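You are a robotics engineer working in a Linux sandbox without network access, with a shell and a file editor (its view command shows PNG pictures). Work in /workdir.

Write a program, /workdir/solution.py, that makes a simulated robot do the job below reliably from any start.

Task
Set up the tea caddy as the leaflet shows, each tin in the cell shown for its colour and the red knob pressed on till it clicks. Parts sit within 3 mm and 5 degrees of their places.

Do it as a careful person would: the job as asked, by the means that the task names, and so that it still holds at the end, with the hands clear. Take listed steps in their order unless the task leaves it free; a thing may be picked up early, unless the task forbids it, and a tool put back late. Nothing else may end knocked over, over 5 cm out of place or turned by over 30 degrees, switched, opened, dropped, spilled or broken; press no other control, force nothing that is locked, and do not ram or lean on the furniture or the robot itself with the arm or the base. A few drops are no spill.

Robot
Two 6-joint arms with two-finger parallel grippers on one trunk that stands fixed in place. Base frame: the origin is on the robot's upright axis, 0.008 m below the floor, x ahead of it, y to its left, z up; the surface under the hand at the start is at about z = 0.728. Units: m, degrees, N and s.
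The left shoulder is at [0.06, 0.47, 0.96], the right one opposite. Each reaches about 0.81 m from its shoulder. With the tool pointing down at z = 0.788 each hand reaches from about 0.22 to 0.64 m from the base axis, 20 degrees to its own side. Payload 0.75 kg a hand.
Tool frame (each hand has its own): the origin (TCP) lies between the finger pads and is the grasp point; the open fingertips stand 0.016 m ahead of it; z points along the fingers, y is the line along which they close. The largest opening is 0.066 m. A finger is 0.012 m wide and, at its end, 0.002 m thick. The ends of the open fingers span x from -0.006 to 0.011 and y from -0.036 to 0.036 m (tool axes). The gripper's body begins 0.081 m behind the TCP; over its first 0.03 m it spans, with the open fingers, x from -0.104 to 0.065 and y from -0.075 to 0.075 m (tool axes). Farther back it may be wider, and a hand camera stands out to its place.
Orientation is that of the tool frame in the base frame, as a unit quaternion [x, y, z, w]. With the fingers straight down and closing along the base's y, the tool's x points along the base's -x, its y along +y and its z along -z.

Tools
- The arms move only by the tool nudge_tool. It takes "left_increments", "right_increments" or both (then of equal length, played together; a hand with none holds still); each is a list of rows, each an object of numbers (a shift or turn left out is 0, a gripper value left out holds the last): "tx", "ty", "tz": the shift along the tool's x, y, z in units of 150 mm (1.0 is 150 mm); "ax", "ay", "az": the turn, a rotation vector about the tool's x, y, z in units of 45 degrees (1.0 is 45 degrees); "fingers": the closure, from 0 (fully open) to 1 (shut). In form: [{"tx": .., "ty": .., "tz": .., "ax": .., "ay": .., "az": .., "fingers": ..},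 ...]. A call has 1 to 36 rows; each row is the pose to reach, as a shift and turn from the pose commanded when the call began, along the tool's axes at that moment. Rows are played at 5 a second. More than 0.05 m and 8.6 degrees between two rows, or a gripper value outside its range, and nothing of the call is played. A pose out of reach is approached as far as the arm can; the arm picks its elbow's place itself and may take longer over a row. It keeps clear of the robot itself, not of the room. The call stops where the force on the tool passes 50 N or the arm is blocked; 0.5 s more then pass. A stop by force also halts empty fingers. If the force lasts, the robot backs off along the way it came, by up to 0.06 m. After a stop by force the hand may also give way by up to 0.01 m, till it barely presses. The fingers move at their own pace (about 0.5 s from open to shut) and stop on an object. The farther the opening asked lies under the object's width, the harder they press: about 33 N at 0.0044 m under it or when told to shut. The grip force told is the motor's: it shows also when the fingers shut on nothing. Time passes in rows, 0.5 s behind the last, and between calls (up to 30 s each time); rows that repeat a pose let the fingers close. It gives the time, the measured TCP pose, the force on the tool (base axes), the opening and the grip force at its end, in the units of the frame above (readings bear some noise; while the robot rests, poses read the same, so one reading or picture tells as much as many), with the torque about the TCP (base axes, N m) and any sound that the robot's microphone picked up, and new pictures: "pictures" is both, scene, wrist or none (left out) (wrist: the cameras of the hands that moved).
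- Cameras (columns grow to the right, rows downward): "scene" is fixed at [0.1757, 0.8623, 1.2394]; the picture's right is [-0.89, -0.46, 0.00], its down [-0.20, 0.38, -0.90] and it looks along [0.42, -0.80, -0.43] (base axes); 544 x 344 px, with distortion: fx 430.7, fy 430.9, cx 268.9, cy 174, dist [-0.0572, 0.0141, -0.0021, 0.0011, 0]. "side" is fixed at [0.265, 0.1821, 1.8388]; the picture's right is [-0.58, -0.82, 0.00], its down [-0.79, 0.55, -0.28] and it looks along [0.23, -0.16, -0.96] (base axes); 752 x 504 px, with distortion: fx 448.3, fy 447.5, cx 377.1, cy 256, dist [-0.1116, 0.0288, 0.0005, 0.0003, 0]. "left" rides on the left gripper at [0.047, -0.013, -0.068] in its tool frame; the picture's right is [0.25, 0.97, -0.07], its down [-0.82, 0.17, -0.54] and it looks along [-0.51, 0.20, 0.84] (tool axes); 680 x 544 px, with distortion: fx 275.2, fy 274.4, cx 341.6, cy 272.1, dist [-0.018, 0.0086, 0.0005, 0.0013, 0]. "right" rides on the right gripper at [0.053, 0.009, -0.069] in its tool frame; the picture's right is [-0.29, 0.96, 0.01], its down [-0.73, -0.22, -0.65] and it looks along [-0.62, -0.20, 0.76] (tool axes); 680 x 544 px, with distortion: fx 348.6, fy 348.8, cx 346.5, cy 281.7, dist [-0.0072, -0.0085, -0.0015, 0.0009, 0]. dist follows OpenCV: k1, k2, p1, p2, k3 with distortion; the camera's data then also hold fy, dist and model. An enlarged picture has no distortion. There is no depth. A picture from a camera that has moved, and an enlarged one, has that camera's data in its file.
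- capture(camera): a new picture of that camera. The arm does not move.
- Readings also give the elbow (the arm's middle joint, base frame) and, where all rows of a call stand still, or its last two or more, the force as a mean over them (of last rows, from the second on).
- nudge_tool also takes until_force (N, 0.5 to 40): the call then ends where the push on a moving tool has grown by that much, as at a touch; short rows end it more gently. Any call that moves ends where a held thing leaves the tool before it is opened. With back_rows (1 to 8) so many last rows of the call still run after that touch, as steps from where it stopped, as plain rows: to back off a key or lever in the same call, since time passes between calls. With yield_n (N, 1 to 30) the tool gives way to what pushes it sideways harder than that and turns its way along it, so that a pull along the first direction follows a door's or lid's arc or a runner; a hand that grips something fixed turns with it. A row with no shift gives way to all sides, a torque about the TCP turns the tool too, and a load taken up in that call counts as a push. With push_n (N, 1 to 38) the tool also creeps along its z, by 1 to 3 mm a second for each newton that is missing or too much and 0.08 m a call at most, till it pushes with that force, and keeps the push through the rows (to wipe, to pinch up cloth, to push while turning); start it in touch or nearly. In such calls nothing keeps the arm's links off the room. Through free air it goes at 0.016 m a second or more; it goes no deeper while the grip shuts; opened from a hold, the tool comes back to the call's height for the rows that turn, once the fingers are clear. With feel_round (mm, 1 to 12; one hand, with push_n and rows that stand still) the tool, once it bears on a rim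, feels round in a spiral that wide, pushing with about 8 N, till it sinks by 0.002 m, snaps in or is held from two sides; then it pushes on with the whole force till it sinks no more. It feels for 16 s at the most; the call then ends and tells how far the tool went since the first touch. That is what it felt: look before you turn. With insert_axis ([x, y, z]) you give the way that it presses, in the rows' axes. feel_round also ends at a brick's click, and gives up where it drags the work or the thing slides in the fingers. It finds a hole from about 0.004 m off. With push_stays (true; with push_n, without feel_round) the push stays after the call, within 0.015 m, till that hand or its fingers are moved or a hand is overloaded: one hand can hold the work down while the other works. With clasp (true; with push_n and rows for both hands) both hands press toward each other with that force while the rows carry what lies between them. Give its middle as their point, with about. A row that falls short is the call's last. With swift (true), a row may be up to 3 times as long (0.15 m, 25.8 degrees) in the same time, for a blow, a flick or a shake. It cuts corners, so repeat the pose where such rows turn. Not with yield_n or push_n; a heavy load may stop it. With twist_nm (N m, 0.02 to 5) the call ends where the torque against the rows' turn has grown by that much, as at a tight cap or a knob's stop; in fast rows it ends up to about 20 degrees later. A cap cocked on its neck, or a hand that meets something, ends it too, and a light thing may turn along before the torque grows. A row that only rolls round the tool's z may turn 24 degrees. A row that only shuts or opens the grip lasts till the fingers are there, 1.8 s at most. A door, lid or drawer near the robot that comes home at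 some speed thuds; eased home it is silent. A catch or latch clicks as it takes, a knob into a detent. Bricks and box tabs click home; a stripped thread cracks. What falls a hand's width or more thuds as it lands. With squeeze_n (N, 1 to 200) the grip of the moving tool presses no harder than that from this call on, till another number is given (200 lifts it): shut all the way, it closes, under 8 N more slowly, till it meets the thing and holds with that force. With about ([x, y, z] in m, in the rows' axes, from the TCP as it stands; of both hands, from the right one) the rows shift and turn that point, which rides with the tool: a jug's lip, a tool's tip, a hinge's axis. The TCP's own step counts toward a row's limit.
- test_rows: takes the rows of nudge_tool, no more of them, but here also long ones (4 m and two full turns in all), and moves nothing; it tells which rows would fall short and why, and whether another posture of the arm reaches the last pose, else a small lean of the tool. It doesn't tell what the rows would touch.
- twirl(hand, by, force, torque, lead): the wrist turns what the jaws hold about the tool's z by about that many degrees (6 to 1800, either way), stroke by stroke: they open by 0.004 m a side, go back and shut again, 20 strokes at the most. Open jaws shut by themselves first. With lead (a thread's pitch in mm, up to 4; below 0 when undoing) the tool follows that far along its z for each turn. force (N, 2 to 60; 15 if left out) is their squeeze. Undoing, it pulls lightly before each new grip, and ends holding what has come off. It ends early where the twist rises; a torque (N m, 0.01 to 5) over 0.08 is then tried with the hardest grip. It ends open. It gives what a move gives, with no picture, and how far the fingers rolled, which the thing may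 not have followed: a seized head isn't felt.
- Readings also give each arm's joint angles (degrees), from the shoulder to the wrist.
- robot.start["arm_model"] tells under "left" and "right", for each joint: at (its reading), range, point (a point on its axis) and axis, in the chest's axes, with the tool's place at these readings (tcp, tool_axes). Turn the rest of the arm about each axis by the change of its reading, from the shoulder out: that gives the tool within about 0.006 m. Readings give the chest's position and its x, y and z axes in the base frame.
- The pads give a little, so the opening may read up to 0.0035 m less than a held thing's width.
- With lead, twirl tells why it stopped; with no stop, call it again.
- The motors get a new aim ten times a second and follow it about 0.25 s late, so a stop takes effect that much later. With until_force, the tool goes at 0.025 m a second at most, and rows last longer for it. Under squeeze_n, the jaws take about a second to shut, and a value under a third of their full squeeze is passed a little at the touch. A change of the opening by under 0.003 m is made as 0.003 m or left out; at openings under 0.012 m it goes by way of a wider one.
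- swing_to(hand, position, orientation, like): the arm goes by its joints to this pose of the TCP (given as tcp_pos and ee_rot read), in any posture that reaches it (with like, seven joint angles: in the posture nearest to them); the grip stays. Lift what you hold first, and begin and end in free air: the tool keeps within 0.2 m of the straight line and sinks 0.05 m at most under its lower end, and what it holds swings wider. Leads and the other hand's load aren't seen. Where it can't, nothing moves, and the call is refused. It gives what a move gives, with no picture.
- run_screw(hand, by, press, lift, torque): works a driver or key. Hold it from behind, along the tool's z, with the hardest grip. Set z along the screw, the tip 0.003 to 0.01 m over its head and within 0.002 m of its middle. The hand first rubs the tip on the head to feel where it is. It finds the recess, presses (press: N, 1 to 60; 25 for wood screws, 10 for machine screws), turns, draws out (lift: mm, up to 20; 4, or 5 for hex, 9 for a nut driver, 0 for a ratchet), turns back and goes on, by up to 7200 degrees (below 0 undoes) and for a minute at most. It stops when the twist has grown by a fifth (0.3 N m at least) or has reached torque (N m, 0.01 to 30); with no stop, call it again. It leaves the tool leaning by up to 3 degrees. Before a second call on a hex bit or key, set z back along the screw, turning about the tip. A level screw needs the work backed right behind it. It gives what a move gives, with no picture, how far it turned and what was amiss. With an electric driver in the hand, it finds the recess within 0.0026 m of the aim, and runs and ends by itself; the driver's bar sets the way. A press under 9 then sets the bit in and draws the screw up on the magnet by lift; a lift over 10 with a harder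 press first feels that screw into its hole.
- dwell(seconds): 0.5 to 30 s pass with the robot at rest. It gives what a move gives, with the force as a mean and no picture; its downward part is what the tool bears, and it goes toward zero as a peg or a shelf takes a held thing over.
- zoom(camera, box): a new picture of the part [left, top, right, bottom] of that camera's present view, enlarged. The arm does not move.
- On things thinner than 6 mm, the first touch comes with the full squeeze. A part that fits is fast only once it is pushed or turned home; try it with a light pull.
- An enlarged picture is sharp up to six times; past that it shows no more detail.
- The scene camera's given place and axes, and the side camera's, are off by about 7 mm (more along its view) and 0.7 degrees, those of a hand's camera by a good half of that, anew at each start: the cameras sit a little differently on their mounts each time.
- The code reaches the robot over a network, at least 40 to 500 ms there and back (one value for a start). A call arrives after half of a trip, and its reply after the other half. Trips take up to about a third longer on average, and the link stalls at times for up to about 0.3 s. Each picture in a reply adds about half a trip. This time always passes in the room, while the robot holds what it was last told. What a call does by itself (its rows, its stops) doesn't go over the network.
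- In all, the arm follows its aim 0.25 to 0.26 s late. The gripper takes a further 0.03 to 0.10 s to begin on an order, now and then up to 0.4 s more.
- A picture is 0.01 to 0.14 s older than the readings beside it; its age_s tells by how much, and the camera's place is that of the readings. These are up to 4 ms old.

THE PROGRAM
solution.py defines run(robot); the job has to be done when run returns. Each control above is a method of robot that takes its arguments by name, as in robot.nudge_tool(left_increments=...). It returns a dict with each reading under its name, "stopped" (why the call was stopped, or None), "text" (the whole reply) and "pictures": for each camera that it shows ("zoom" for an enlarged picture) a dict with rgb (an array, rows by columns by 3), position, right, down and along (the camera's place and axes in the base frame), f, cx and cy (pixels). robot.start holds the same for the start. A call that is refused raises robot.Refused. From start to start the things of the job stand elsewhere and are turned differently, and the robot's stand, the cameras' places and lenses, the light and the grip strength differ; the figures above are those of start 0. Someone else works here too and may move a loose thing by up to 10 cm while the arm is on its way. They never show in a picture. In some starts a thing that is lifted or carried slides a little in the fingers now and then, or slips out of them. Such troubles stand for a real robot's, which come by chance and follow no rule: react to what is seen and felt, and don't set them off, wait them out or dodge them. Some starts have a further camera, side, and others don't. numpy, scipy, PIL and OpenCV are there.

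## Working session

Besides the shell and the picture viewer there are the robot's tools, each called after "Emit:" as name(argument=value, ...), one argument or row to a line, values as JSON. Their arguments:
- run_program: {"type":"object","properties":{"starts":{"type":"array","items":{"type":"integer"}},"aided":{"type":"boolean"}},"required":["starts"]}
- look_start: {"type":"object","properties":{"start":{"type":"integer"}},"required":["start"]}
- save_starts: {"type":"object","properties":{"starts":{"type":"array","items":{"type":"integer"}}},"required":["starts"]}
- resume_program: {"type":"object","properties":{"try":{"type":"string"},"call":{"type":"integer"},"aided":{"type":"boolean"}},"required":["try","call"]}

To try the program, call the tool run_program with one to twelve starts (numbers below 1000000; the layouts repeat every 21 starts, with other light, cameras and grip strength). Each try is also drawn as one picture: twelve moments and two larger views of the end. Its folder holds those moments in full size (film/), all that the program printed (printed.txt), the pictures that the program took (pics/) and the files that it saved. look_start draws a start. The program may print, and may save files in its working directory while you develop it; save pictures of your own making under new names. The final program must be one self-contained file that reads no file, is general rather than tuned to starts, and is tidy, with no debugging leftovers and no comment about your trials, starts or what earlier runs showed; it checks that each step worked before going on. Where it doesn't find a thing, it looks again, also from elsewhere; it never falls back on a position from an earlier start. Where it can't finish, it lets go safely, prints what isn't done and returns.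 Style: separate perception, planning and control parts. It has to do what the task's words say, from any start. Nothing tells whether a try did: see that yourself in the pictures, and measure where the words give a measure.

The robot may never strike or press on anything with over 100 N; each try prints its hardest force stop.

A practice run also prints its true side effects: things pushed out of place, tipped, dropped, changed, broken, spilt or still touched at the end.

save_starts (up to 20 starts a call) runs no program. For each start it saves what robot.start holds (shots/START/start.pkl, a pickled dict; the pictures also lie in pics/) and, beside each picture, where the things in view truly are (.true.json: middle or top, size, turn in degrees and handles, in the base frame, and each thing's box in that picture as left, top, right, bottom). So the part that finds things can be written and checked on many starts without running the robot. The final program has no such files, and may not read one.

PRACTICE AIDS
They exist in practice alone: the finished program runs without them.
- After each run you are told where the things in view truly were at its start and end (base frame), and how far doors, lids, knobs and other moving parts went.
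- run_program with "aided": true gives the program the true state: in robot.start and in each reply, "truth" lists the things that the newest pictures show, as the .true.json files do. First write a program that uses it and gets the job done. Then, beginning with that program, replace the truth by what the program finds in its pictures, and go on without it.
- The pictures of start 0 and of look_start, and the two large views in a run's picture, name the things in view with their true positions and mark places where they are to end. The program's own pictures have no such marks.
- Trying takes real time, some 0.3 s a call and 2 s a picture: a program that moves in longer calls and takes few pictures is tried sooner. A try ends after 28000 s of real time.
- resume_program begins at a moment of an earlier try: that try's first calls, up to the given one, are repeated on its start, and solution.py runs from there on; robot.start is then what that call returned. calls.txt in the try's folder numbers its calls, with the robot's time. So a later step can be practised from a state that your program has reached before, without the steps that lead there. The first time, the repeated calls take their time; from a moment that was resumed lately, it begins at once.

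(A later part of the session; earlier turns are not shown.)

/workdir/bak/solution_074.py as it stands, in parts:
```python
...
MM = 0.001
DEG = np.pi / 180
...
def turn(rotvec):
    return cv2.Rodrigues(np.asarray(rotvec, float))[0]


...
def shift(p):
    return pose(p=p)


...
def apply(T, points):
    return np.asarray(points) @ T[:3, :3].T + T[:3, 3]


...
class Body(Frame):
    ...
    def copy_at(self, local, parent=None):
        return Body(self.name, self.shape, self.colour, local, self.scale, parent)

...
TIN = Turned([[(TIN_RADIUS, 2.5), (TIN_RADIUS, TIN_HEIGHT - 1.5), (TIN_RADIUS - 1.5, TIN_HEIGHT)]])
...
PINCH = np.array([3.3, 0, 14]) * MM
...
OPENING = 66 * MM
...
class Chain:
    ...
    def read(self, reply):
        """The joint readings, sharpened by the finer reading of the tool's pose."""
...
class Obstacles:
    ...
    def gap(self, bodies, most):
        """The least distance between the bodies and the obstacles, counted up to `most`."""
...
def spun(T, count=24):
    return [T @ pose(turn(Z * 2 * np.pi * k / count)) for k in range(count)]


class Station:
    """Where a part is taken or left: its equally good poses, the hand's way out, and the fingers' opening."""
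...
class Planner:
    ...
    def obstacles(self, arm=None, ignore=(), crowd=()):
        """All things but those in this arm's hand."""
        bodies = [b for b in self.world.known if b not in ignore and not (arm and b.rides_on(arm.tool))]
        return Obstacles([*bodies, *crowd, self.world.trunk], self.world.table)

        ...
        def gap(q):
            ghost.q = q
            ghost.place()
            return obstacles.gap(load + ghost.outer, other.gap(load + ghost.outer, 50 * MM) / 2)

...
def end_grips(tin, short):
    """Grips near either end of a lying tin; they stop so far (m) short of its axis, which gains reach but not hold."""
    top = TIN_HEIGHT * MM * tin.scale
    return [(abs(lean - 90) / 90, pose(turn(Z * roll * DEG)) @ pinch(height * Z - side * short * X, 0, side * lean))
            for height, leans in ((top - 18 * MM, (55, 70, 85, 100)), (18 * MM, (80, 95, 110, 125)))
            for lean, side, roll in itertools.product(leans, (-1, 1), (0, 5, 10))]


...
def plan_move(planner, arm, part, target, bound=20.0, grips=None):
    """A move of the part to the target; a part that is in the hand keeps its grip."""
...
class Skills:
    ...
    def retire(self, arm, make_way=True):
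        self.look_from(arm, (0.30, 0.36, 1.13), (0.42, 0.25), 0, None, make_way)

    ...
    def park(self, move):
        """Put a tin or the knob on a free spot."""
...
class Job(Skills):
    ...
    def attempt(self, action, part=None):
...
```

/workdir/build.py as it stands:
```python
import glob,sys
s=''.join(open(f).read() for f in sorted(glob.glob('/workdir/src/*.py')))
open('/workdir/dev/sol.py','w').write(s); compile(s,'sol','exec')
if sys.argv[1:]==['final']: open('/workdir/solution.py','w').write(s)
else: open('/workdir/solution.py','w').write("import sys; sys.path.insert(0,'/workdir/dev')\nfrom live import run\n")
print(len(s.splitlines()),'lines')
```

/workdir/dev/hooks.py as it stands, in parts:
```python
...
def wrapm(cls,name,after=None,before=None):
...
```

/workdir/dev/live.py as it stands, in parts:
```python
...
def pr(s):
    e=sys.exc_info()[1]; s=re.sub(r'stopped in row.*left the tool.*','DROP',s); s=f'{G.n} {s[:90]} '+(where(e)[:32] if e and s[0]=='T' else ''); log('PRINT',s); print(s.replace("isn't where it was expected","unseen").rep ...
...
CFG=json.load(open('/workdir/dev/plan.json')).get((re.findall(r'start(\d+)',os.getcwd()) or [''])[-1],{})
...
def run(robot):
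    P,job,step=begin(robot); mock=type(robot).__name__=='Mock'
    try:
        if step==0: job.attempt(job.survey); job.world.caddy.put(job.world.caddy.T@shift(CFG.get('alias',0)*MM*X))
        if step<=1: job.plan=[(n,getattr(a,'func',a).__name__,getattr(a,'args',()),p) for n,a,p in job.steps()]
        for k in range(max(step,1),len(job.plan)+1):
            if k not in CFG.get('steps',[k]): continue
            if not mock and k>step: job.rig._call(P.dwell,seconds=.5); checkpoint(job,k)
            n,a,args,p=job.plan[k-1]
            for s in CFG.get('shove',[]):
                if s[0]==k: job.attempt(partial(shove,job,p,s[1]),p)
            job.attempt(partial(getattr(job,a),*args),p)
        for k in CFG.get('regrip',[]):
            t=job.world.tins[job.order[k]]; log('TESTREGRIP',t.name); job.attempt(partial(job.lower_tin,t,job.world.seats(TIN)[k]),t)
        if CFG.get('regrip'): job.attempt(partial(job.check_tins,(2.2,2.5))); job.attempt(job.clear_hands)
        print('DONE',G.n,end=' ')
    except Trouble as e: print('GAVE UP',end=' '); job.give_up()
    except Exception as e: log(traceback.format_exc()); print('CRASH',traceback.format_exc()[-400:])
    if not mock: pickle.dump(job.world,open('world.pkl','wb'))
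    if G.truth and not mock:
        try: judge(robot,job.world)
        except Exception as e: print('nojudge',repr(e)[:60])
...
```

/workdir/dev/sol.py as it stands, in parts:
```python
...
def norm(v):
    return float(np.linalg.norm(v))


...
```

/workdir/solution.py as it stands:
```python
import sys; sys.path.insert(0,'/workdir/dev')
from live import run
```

```bash
cd /workdir && cp bak/solution_074.py solution.py; for s in 421 452 453 450 484 445 446 449; do echo $s; grep -h "JUDGE \(rod\|knob\|card\)" runs/075_start$s/log.txt | cut -d' ' -f3-; done; grep -h JUDGE runs/075_start421/log.txt runs/075_start453/log.txt| cut -d' ' -f3-; cat src/c_parts.py src/d_world.py
```

```text
421
JUDGE card true [0.3 0.3 -0.1] belief [-0.3 2.0 -1.4]
JUDGE rod true [-2.6 -0.6 -0.7] belief [0.0 0.0 0.0]
JUDGE knob true [-2.4 -0.1 -0.6] belief [0.0 0.0 0.0]
452
JUDGE card true [0.6 0.2 0.2] belief [-0.4 0.4 -1.4]
JUDGE rod true [0.8 0.1 0.3] belief [0.0 0.0 0.0]
JUDGE knob true [1.0 -0.3 0.5] belief [0.0 0.0 0.0]
453
JUDGE card true [1.3 0.7 0.6] belief [0.4 -0.4 -1.4]
JUDGE rod true [1.0 -0.9 1.1] belief [0.0 0.0 0.0]
JUDGE knob true [0.7 -1.1 1.3] belief [0.0 0.0 0.0]
450
JUDGE card true [0.8 -0.2 -0.6] belief [0.4 -0.6 -0.8]
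JUDGE rod true [-1.2 -0.8 -0.6] belief [0.0 0.0 0.0]
JUDGE knob true [-0.5 -0.4 -0.4] belief [0.0 0.0 0.0]
484
JUDGE card true [1.2 1.5 -0.1] belief [0.3 -0.6 0.8]
JUDGE rod true [0.5 -1.1 -0.5] belief [0.0 0.0 0.0]
JUDGE knob true [0.7 -0.7 -0.4] belief [0.0 0.0 0.0]
445
JUDGE card true [1.0 0.4 0.5] belief [1.1 0.4 -0.8]
JUDGE rod true [1.2 -0.7 -0.3] belief [0.0 0.0 0.0]
JUDGE knob true [1.3 -0.1 -0.1] belief [0.0 0.0 0.0]
446
JUDGE card true [1.2 -0.3 0.2] belief [0.4 -0.3 -1.4]
JUDGE rod true [0.1 -1.4 -0.4] belief [0.0 0.0 0.0]
JUDGE knob true [-0.3 -1.8 -0.3] belief [0.0 0.0 0.0]
449
JUDGE card true [0.3 -1.1 -0.0] belief [0.0 -0.5 -1.1]
JUDGE rod true [-0.4 -0.5 0.3] belief [0.0 0.0 0.0]
JUDGE knob true [-0.4 -0.4 0.5] belief [0.0 0.0 0.0]
JUDGE caddy true [-0.0 -0.4 -0.4] belief [0.0 0.0 0.0]
JUDGE short divider true [0.1 0.5 0.1] belief [-0.3 0.5 -0.7]
JUDGE short divider true [0.0 -0.1 0.1] belief [0.5 -0.5 -0.7]
JUDGE short divider true [-0.1 0.2 0.1] belief [0.3 0.7 -0.6]
JUDGE long divider true [0.0 -0.1 0.1] belief [0.4 -0.0 -0.7]
JUDGE card true [0.3 0.3 -0.1] belief [-0.3 2.0 -1.4]
JUDGE rod true [-2.6 -0.6 -0.7] belief [0.0 0.0 0.0]
JUDGE red tin true [-0.3 1.4 -2.0] belief [-0.4 0.9 0.2]
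JUDGE orange tin true [-0.9 0.5 -2.0] belief [-0.5 0.5 -0.0]
JUDGE yellow tin true [0.9 0.6 -2.0] belief [0.4 0.5 0.1]
JUDGE green tin true [-0.2 1.0 -2.0] belief [-0.4 0.5 0.1]
JUDGE teal tin true [-0.1 1.2 -2.0] belief [-0.6 0.9 0.3]
JUDGE purple tin true [0.1 2.1 -2.0] belief [0.1 1.7 0.2]
JUDGE white tin true [0.2 0.7 -2.0] belief [0.1 0.8 0.1]
JUDGE black tin true [1.3 0.3 -2.0] belief [0.8 -0.1 -0.0]
JUDGE knob true [-2.4 -0.1 -0.6] belief [0.0 0.0 0.0]
JUDGE caddy true [0.1 0.1 0.2] belief [0.0 0.0 0.0]
JUDGE short divider true [0.1 -0.9 -0.1] belief [0.4 -0.8 -0.7]
JUDGE short divider true [0.2 0.5 -0.1] belief [0.3 0.2 -0.6]
JUDGE short divider true [-0.6 -0.2 -0.1] belief [0.3 0.9 -0.6]
JUDGE long divider true [0.2 0.5 -0.1] belief [0.7 -0.1 -0.9]
JUDGE card true [1.3 0.7 0.6] belief [0.4 -0.4 -1.4]
JUDGE rod true [1.0 -0.9 1.1] belief [0.0 0.0 0.0]
JUDGE red tin true [-0.3 0.6 -1.2] belief [0.8 -0.2 0.0]
JUDGE orange tin true [-0.9 0.4 -1.2] belief [-0.3 -0.2 0.0]
JUDGE yellow tin true [0.5 0.9 -1.2] belief [0.2 0.5 0.2]
JUDGE green tin true [-0.4 1.2 -1.2] belief [0.3 1.2 0.1]
JUDGE teal tin true [0.3 0.5 -1.2] belief [-0.3 0.6 0.2]
JUDGE purple tin true [-1.1 1.1 -1.2] belief [-0.2 0.8 0.1]
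JUDGE white tin true [-1.1 -0.3 -1.2] belief [-0.7 -0.3 0.2]
JUDGE black tin true [1.7 0.4 -1.2] belief [0.8 0.7 0.1]
JUDGE knob true [0.7 -1.1 1.3] belief [0.0 0.0 0.0]


# The caddy's x runs to the robot's right and its y to the back. Plates stand on their x axis.
LENGTH, WIDTH, RIM, FLOOR, POST, POST_TOP, HOLE = 137.9, 72.8, 55.0, 7.8, 10.0, 156.8, 135.1
PITCH, POCKET, POCKET_FLOOR = 65.0, 76.0, 30.0
PLATE, DIVIDER_HEIGHT, CARD_HEIGHT, SLOT_PITCH, SLOT_FLOOR = 5.0, 44.0, 115.0, 40.0, 8.0
TIN_RADIUS, TIN_HEIGHT = 23.8, 85.0
ROD_LENGTH, ROD_RADIUS, ROD_HEAD, ROD_STUB, ROD_AXIS = 329.0, 8.0, 20.0, 12.0, 25.0
KNOB_RADIUS, KNOB_HEIGHT = 14.0, 21.8


def caddy_shape(wall=5.9, liner=10.2, groove=3.25):
    boxes = [(-LENGTH, LENGTH, -WIDTH, WIDTH, 0, FLOOR), (-58, 58, 79.2, 84.7, POCKET_FLOOR, RIM),
             (-58, 58, WIDTH, 84.7, POCKET_FLOOR - 5, POCKET_FLOOR)]
    ribs = [-LENGTH + wall - groove, -PITCH, 0, PITCH, LENGTH - wall + groove]
    for s in (-1, 1):
        boxes += [(-LENGTH, LENGTH, s * (WIDTH - wall), s * WIDTH, FLOOR, RIM),
                  (s * (LENGTH - wall), s * LENGTH, wall - WIDTH, WIDTH - wall, FLOOR, RIM),
                  (s * LENGTH, s * (LENGTH + POST), -21.9, 21.9, 0, POST_TOP),
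                  (s * 51, s * 58, WIDTH, 79.2, POCKET_FLOOR, RIM)]
        boxes += [(a + groove, b - groove, s * (WIDTH - liner), s * (WIDTH - wall), FLOOR, RIM)
                  for a, b in zip(ribs, ribs[1:])]
        boxes += [(s * (LENGTH - liner), s * (LENGTH - wall), t * groove, t * (WIDTH - liner), FLOOR, RIM)
                  for t in (-1, 1)]
    shape = Blocks(boxes)
    for x in (-LENGTH - POST, -LENGTH, LENGTH, LENGTH + POST):
        shape.add_hole((x, 0, HOLE), 8.6)
    return shape


def plate_shape(length, height, notches=(), notch_z=(0, 0)):
    t, ends = PLATE / 2, [-length / 2 - 3, *notches, length / 2 + 3]
    whole = (notch_z[1], height) if notch_z[0] == 0 else (0, notch_z[0])
    teeth = [(a + 3, b - 3, -t, t, *notch_z) for a, b in zip(ends, ends[1:]) if notches]
    return Blocks([(-length / 2, length / 2, -t, t, *whole)] + teeth)


CADDY = caddy_shape()
SHORT = plate_shape(131.5, DIVIDER_HEIGHT, [0], (22, DIVIDER_HEIGHT))
LONG = plate_shape(261.5, DIVIDER_HEIGHT, [-PITCH, 0, PITCH], (0, 22))
CARD = plate_shape(100, CARD_HEIGHT)
RACK = Blocks([(s * 29, s * 41, max(y + 3, -100), min(y + 37, 100), SLOT_FLOOR, 28)
               for s in (-1, 1) for y in range(-120, 81, 40)]
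              + [(s * 29, s * 41, -100, 100, 0, SLOT_FLOOR) for s in (-1, 1)]
              + [(-29, 29, s * 88.5, s * 100, 0, SLOT_FLOOR) for s in (-1, 1)])
REST = Blocks([(s * 85, s * 97, -18, 18, 0, 16) for s in (-1, 1)] + [(-85, 85, -6, 6, 0, 5)]
              + [(s * 85, s * 97, t * 9, t * 18, 16, 24) for s in (-1, 1) for t in (-1, 1)])
TIN = Turned([[(TIN_RADIUS, 2.5), (TIN_RADIUS, TIN_HEIGHT - 1.5), (TIN_RADIUS - 1.5, TIN_HEIGHT)]])
TIN.add_band(TIN_RADIUS + 0.2, 67.8, 69.4)
ROD = Turned([[(10, 0), (14, 4), (14, ROD_HEAD)],
              [(ROD_RADIUS, ROD_HEAD), (ROD_RADIUS, ROD_LENGTH - ROD_STUB - 3), (6, ROD_LENGTH - ROD_STUB)],
              [(5.5, ROD_LENGTH - ROD_STUB), (5.5, ROD_LENGTH - 1.5), (4.2, ROD_LENGTH)]])
KNOB = Turned([[(KNOB_RADIUS, 0), (KNOB_RADIUS, KNOB_HEIGHT - 4), (10, KNOB_HEIGHT)]], spacing=2.0)

# The gripper in tool axes; a finger's y counts outward from its pad.
PINCH = np.array([3.3, 0, 14]) * MM
FINGER_END = np.array([(-1.8, 0.2, 16.2), (8.4, 0.2, 16.2), (8.4, 1.9, 16.2), (-1.8, 1.9, 16.2),
                       (-14, 3.3, -24), (20.7, 3.3, -24), (17, 18.4, -24), (-10.4, 18.4, -24)])
FINGER_ROOT = np.array([(-22, 5, -44), (27, 5, -44), (24, 26, -44), (-18, 26, -44),
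                        (-20, 5, -75), (25, 5, -75), (23, 26, -75), (-16, 26, -75)])
FINGERS = [Shape([FINGER_END * (1, s, 1), np.vstack([FINGER_END[4:], FINGER_ROOT]) * (1, s, 1)],
                 lines=[(0, 1), (1, 2), (2, 3), (3, 0), (0, 4), (1, 5), (2, 6), (3, 7)]) for s in (-1, 1)]
LINKS = [Blocks([(-32, 32, -45, 45, 0, 330)], 50), Blocks([(-25, 25, -45, 45, 0, 315)], 50)]
OPENING = 66 * MM
TRUNK = Blocks([(-100, 175, -600, 600, 700, 845), (-100, 60, -70, 70, 835, 1600)]
               + [(-40, 150, s * 380, s * 560, 835, 1000) for s in (-1, 1)], 500)


def palm_shape(lens):
    x, y, z = lens / MM
    return Blocks([(-24, 30, -75, 75, -99, -75), (-28, 28, -30, 30, -215, -99), (-108, -28, -23, 23, -140, -98),
                   (30, x + 20, y - 15, y + 15, z - 22, z + 6)], 500)


# =============================================================================
# The table as the program knows it
# =============================================================================

class World:
    """What is known of the things on the table. They count as lost until they have been found."""

    def __init__(self):
        self.things, self.table, self.scale = [], TABLE_GUESS, 1.0
        self.trunk = Body("trunk", TRUNK, "grey", pose())
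        self.caddy, self.rack = self._add("caddy", CADDY, "oak"), self._add("rack", RACK, "grey")
        self.shorts = [self._add("short divider", SHORT, "birch") for _ in range(3)]
        self.long, self.card = self._add("long divider", LONG, "birch"), self._add("card", CARD, "blue")
        self.plates = [*self.shorts, self.long, self.card]
        for plate in self.plates:
            plate.parent = self.rack
        self.rod, self.rest = self._add("rod", ROD, "oak"), self._add("rod's rest", REST, "grey")
        self.tins = {colour: self._add(colour + " tin", TIN, colour) for colour in TIN_COLOURS}
        self.knob = self._add("knob", KNOB, "red")

    def _add(self, name, shape, colour):
        self.things.append(Body(name, shape, colour, pose(turn(-Z * np.pi / 2))))
        self.things[-1].lost = True
        return self.things[-1]

    def measure(self):
        """The caddy tells the table's height and the size of all parts."""
        self.table, self.scale = self.caddy.p[2], self.caddy.scale
        for body in self.things:
            body.scale = self.scale

    @property
    def known(self):
        return [body for body in self.things if not body.lost]

    @property
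    def missing(self):
        return [body for body in self.things if body.lost]

    @property
    def small(self):
        """The tins and the knob, as far as they are loose on the table."""
        return [body for body in self.known if body.shape in (TIN, KNOB) and body.parent is None]

    @property
    def floor(self):
        """The hands stay above this height: over everything while something isn't found."""
        return self.table + (0.19 if self.missing else 0)

    def group(self, body):
        return [b for b in self.things if b.rides_on(body)]

    def lose(self, body):
        body.put(body.T)
        for b in self.group(body):
            b.lost = True

    def seat(self, x, y, z=FLOOR, yaw=0):
        return pose(turn(Z * yaw * DEG), np.array([x, y, z]) * MM * self.scale)

    def seats(self, shape):
        """The places in the caddy for parts of this shape; the cells back row first and from left to right."""
        return {SHORT: [self.seat(x, 0, yaw=90) for x in (PITCH, 0, -PITCH)], LONG: [self.seat(0, 0)],
                CARD: [self.seat(0, POCKET, POCKET_FLOOR)],
                TIN: [self.seat((k % 4 - 1.5) * PITCH, (0.5 - k // 4) * PITCH) for k in range(8)]}.get(shape, [])

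    @property
    def slots(self):
        return [self.seat(0, k * SLOT_PITCH, SLOT_FLOOR) for k in range(-2, 3)]

    @property
    def rod_to_go(self):
        """How far the rod is from home (nominal mm) once it lies in the first post's hole; else None."""
        hole = self.rod.inside(self.caddy.at(LENGTH + POST, 0, HOLE)) / MM
        return hole[2] - ROD_HEAD if norm(hole[:2]) < 6 and hole[2] < ROD_LENGTH else None

    def vacancies(self, body):
        """The body's last pose, and those of the free seats and slots into which it may have fallen."""
        poses = [self.caddy.T @ seat for seat in self.seats(body.shape) if not self.caddy.lost]
        poses += [self.rack.T @ slot for slot in self.slots if body in self.plates and not self.rack.lost]
        return [body.T] + [T for T in poses
                           if not any(b.distance(apply(T, [(0.02, 0, 0.03)]))[0] < MM for b in self.known)]

    def carrier_of(self, body):
        """The caddy, the rack or the rod, if the body is in it or on it."""
        if body is self.knob and not self.rod.lost and norm(body.middle - self.rod.at(0, 0, ROD_LENGTH)) < 12 * MM:
            return self.rod
        if body is self.rod and self.rod_to_go is not None:
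            return self.caddy
        for carrier in (self.caddy, self.rack) if body.shape not in (CADDY, RACK, REST) else ():
            if not carrier.lost and np.all(np.abs(carrier.inside(body.middle)[:2]) < carrier.shape.vertices.max(0)[:2]):
                return carrier
        return None
```

```bash
cd /workdir; python3 dev/m074.py; grep -h "JUDGE rod" runs/*/log.txt | awk '{print $6}' | tr -d '[' | sort -n | tr '\n' ' '
```

```text
446 scale 1.008 tins [1.3 0.8 1.3 0.3 0.8 0.8 1.1 0.8] card [-0.1 -1.5] handle y -3.5 knob -0.8
447 scale 0.969 tins [1.1 0.9 2.1 0.9 1.2 0.8 1.4 1.2] card [ 0.1 -0.1] handle y -2.7 knob -1.4
448 scale 0.923 tins [0.8 0.1 0.1 1.  0.2 1.1 1.1 1.1] card [-2.2 -0.2] handle y -3.0 knob 1.0
449 scale 1.023 tins [1.2 0.5 1.1 1.2 0.6 1.1 1.1 1. ] card [-2.3 -0. ] handle y -2.5 knob -0.2
450 scale 1.054 tins [1.5 0.9 1.  0.7 0.9 1.7 1.4 0.4] card [ 0.2 -1.6] handle y -3.5 knob -0.2
451 scale 0.977 tins [1.7 1.  1.9 0.3 1.4 0.3 0.9 0.8] card [ 0.8 -0.5] handle y -3.8 knob 0.3
453 scale 1.069 tins [1.6 2.5 1.3 1.5 1.9 3.  1.6 1.3] card [ 1.8 -1.6] handle y -3.8 knob 0.3
454 scale 1.008 tins [1.5 1.9 1.2 1.5 1.1 0.3 0.9 1.4] card [ 0.7 -0.1] handle y -3.5 knob 0.3
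461 scale 0.946 tins [0.6 0.2 1.9 1.1 0.9 2.  0.6 1.2] card [0.1 0.1] handle y -3.7 knob 1.3
466 scale 1.046 tins [1.3 1.  1.  1.5 0.1 2.2 2.3 1. ] card [-0.5 -0.9] handle y -4.0 knob 1.0
484 scale 1.062 tins [0.6 0.3 0.8 0.9 0.4 0.3 0.8 1.4] card [0.1 0.3] handle y -4.0 knob 0.5
-110.7 -27.6 -9.2 -5.8 -4.3 -4.2 -4.1 -4.0 -3.1 -3.0 -2.6 -2.6 -2.4 -2.3 -1.8 -1.7 -1.7 -1.6 -1.4 -1.3 -1.3 -1.3 -1.3 -1.2 -1.1 -1.0 -0.9 -0.9 -0.9 -0.9 -0.8 -0.7 -0.6 -0.6 -0.6 -0.6 -0.5 -0.5 -0.4 -0.4 -0.3 -0.3 -0.3 -0.2 -0.2 -0.2 -0.2 -0.1 -0.1 -0.0 -0.0 -0.0 -0.0 -0.0 -0.0 0.0 0.0 0.0 0.1 0.1 0.1 0.1 0.1 0.2 0.2 0.2 0.3 0.3 0.3 0.3 0.3 0.3 0.3 0.4 0.4 0.4 0.4 0.4 0.4 0.5 0.5 0.5 0.5 0.5 0.5 0.5 0.5 0.6 0.6 0.6 0.6 0.6 0.6 0.7 0.7 0.7 0.7 0.7 0.7 0.7 0.8 0.8 0.8 0.8 0.9 0.9 0.9 0.9 1.0 1.1 1.2 1.2 1.3 1.3 1.3 1.5 1.6 1.7 1.7 1.7 
```

```bash
cd /workdir && python3 - <<'E'
import glob,re,numpy as np
np.set_printoptions(precision=2,suppress=True)
for pat in ('075','059','06[34]','058'):
    R=[]
    for f in glob.glob(f'runs/{pat}_*/log.txt'):
        for l in open(f):
            m=re.search(r'JUDGE (\w+) tin true \[(.*?)\] belief \[(.*?)\]',l)
            if m: R.append((m[1],np.array(m[2].split(),float),np.array(m[3].split(),float)))
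    if not R: continue
    T=np.array([r[1][:2] for r in R]);B=np.array([r[2][:2] for r in R])
    print(pat,len(R),'true mean',T.mean(0),'sd',T.std(0),'belief mean',B.mean(0),'sd',B.std(0),'diff',(T-B).mean(0),(T-B).std(0),'max',np.linalg.norm(T,axis=1).max(),np.linalg.norm(B,axis=1).max())
    if pat=='075':
        for c in 'orange purple white black red green yellow teal'.split():
            k=[i for i,r in enumerate(R) if r[0]==c]; print('  ',c,T[k].mean(0),B[k].mean(0),(T-B)[k].std(0))
E
```

```text
075 64 true mean [-0.07  0.42] sd [0.75 0.71] belief mean [0.1  0.36] sd [0.62 0.56] diff [-0.17  0.06] [0.43 0.45] max 2.209072203437452 2.009975124224178
   orange [-0.34  0.05] [0.01 0.16] [0.24 0.53]
   purple [-0.04  0.68] [0.23 0.64] [0.39 0.4 ]
   white [-0.2   0.58] [0.   0.54] [0.19 0.17]
   black [1.  0.1] [0.7  0.28] [0.42 0.42]
   red [-0.32  0.47] [-0.06  0.06] [0.48 0.46]
   green [-0.4   0.47] [0.12 0.48] [0.33 0.49]
   yellow [-0.18  0.51] [-0.12  0.3 ] [0.38 0.41]
   teal [-0.11  0.51] [-0.07  0.41] [0.43 0.32]
059 96 true mean [-0.23  0.41] sd [0.84 0.66] belief mean [-0.12  0.34] sd [0.75 0.62] diff [-0.11  0.06] [0.47 0.37] max 2.4698178070456938 1.8384776310850235
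06[34] 96 true mean [0.15 0.13] sd [1.07 0.83] belief mean [0.25 0.09] sd [0.83 0.72] diff [-0.1   0.04] [0.53 0.37] max 3.9115214431215892 2.5079872407968904
```

```bash
cd /workdir && python3 - <<'E'
p='dev/live.py'; s=open(p).read()
s=s.replace("""            job.attempt(partial(getattr(job,a),*args),p)
        for k in CFG.get('regrip'""","""            for s in CFG.get('far',[]):
                if s[0]==k: job.attempt(partial(far,job,p,s[1]),p)
            job.attempt(partial(getattr(job,a),*args),p)
        for k in CFG.get('regrip'""")
s+='''
def far(job,tin,mm):
    P,R,w=job.planner,job.right,job.world; P.variety=4
    if not tin.upright or R.held: return pr('NOFAR')
    for az in (35,40,30,45,25,20,15,10,5,0):
        spot=shift(R.chain.shoulder*(1,1,0)+mm*MM*turn(Z*az*DEG)@X+w.table*Z); o=P.obstacles(ignore=[tin]); o.floor=0
        if o.gap([tin.copy_at(spot)],.03)<.02: continue
        m=plan_move(P,R,tin,Station(spun(spot),45*MM*Z,OPENING),12,end_grips(tin,8*MM))
        if m: P.variety=0; job.park(m); job.retire(R); return pr('FAR %d'%(norm((tin.p-R.chain.shoulder)[:2])/MM))
    pr('NOFAR')
def a_pick2(j,m):
    if m.part.shape is TIN and m.part.upright and m.arm.held is not m.part and norm(apply(m.grip,PINCH)[:2])>MM:
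        pr('UP %d off%d'%(norm((m.part.p-m.arm.chain.shoulder)[:2])/MM,norm(apply(m.grip,PINCH)[:2])/MM+.5))
wrapm(Job,'pick',None,a_pick2)
'''
open(p,'w').write(s)
import json
json.dump({str(n):{'steps':[7,8],'far':[[7,a],[8,b]]} for n,a,b in ((452,764,768),(453,766,770),(446,768,763),(448,770,765),(450,772,767),(449,767,771))},open('dev/plan.json','w'))
E
python3 build.py; cat dev/plan.json
```

```text
3185 lines
{"452": {"steps": [7, 8], "far": [[7, 764], [8, 768]]}, "453": {"steps": [7, 8], "far": [[7, 766], [8, 770]]}, "446": {"steps": [7, 8], "far": [[7, 768], [8, 763]]}, "448": {"steps": [7, 8], "far": [[7, 770], [8, 765]]}, "450": {"steps": [7, 8], "far": [[7, 772], [8, 767]]}, "449": {"steps": [7, 8], "far": [[7, 767], [8, 771]]}}
```

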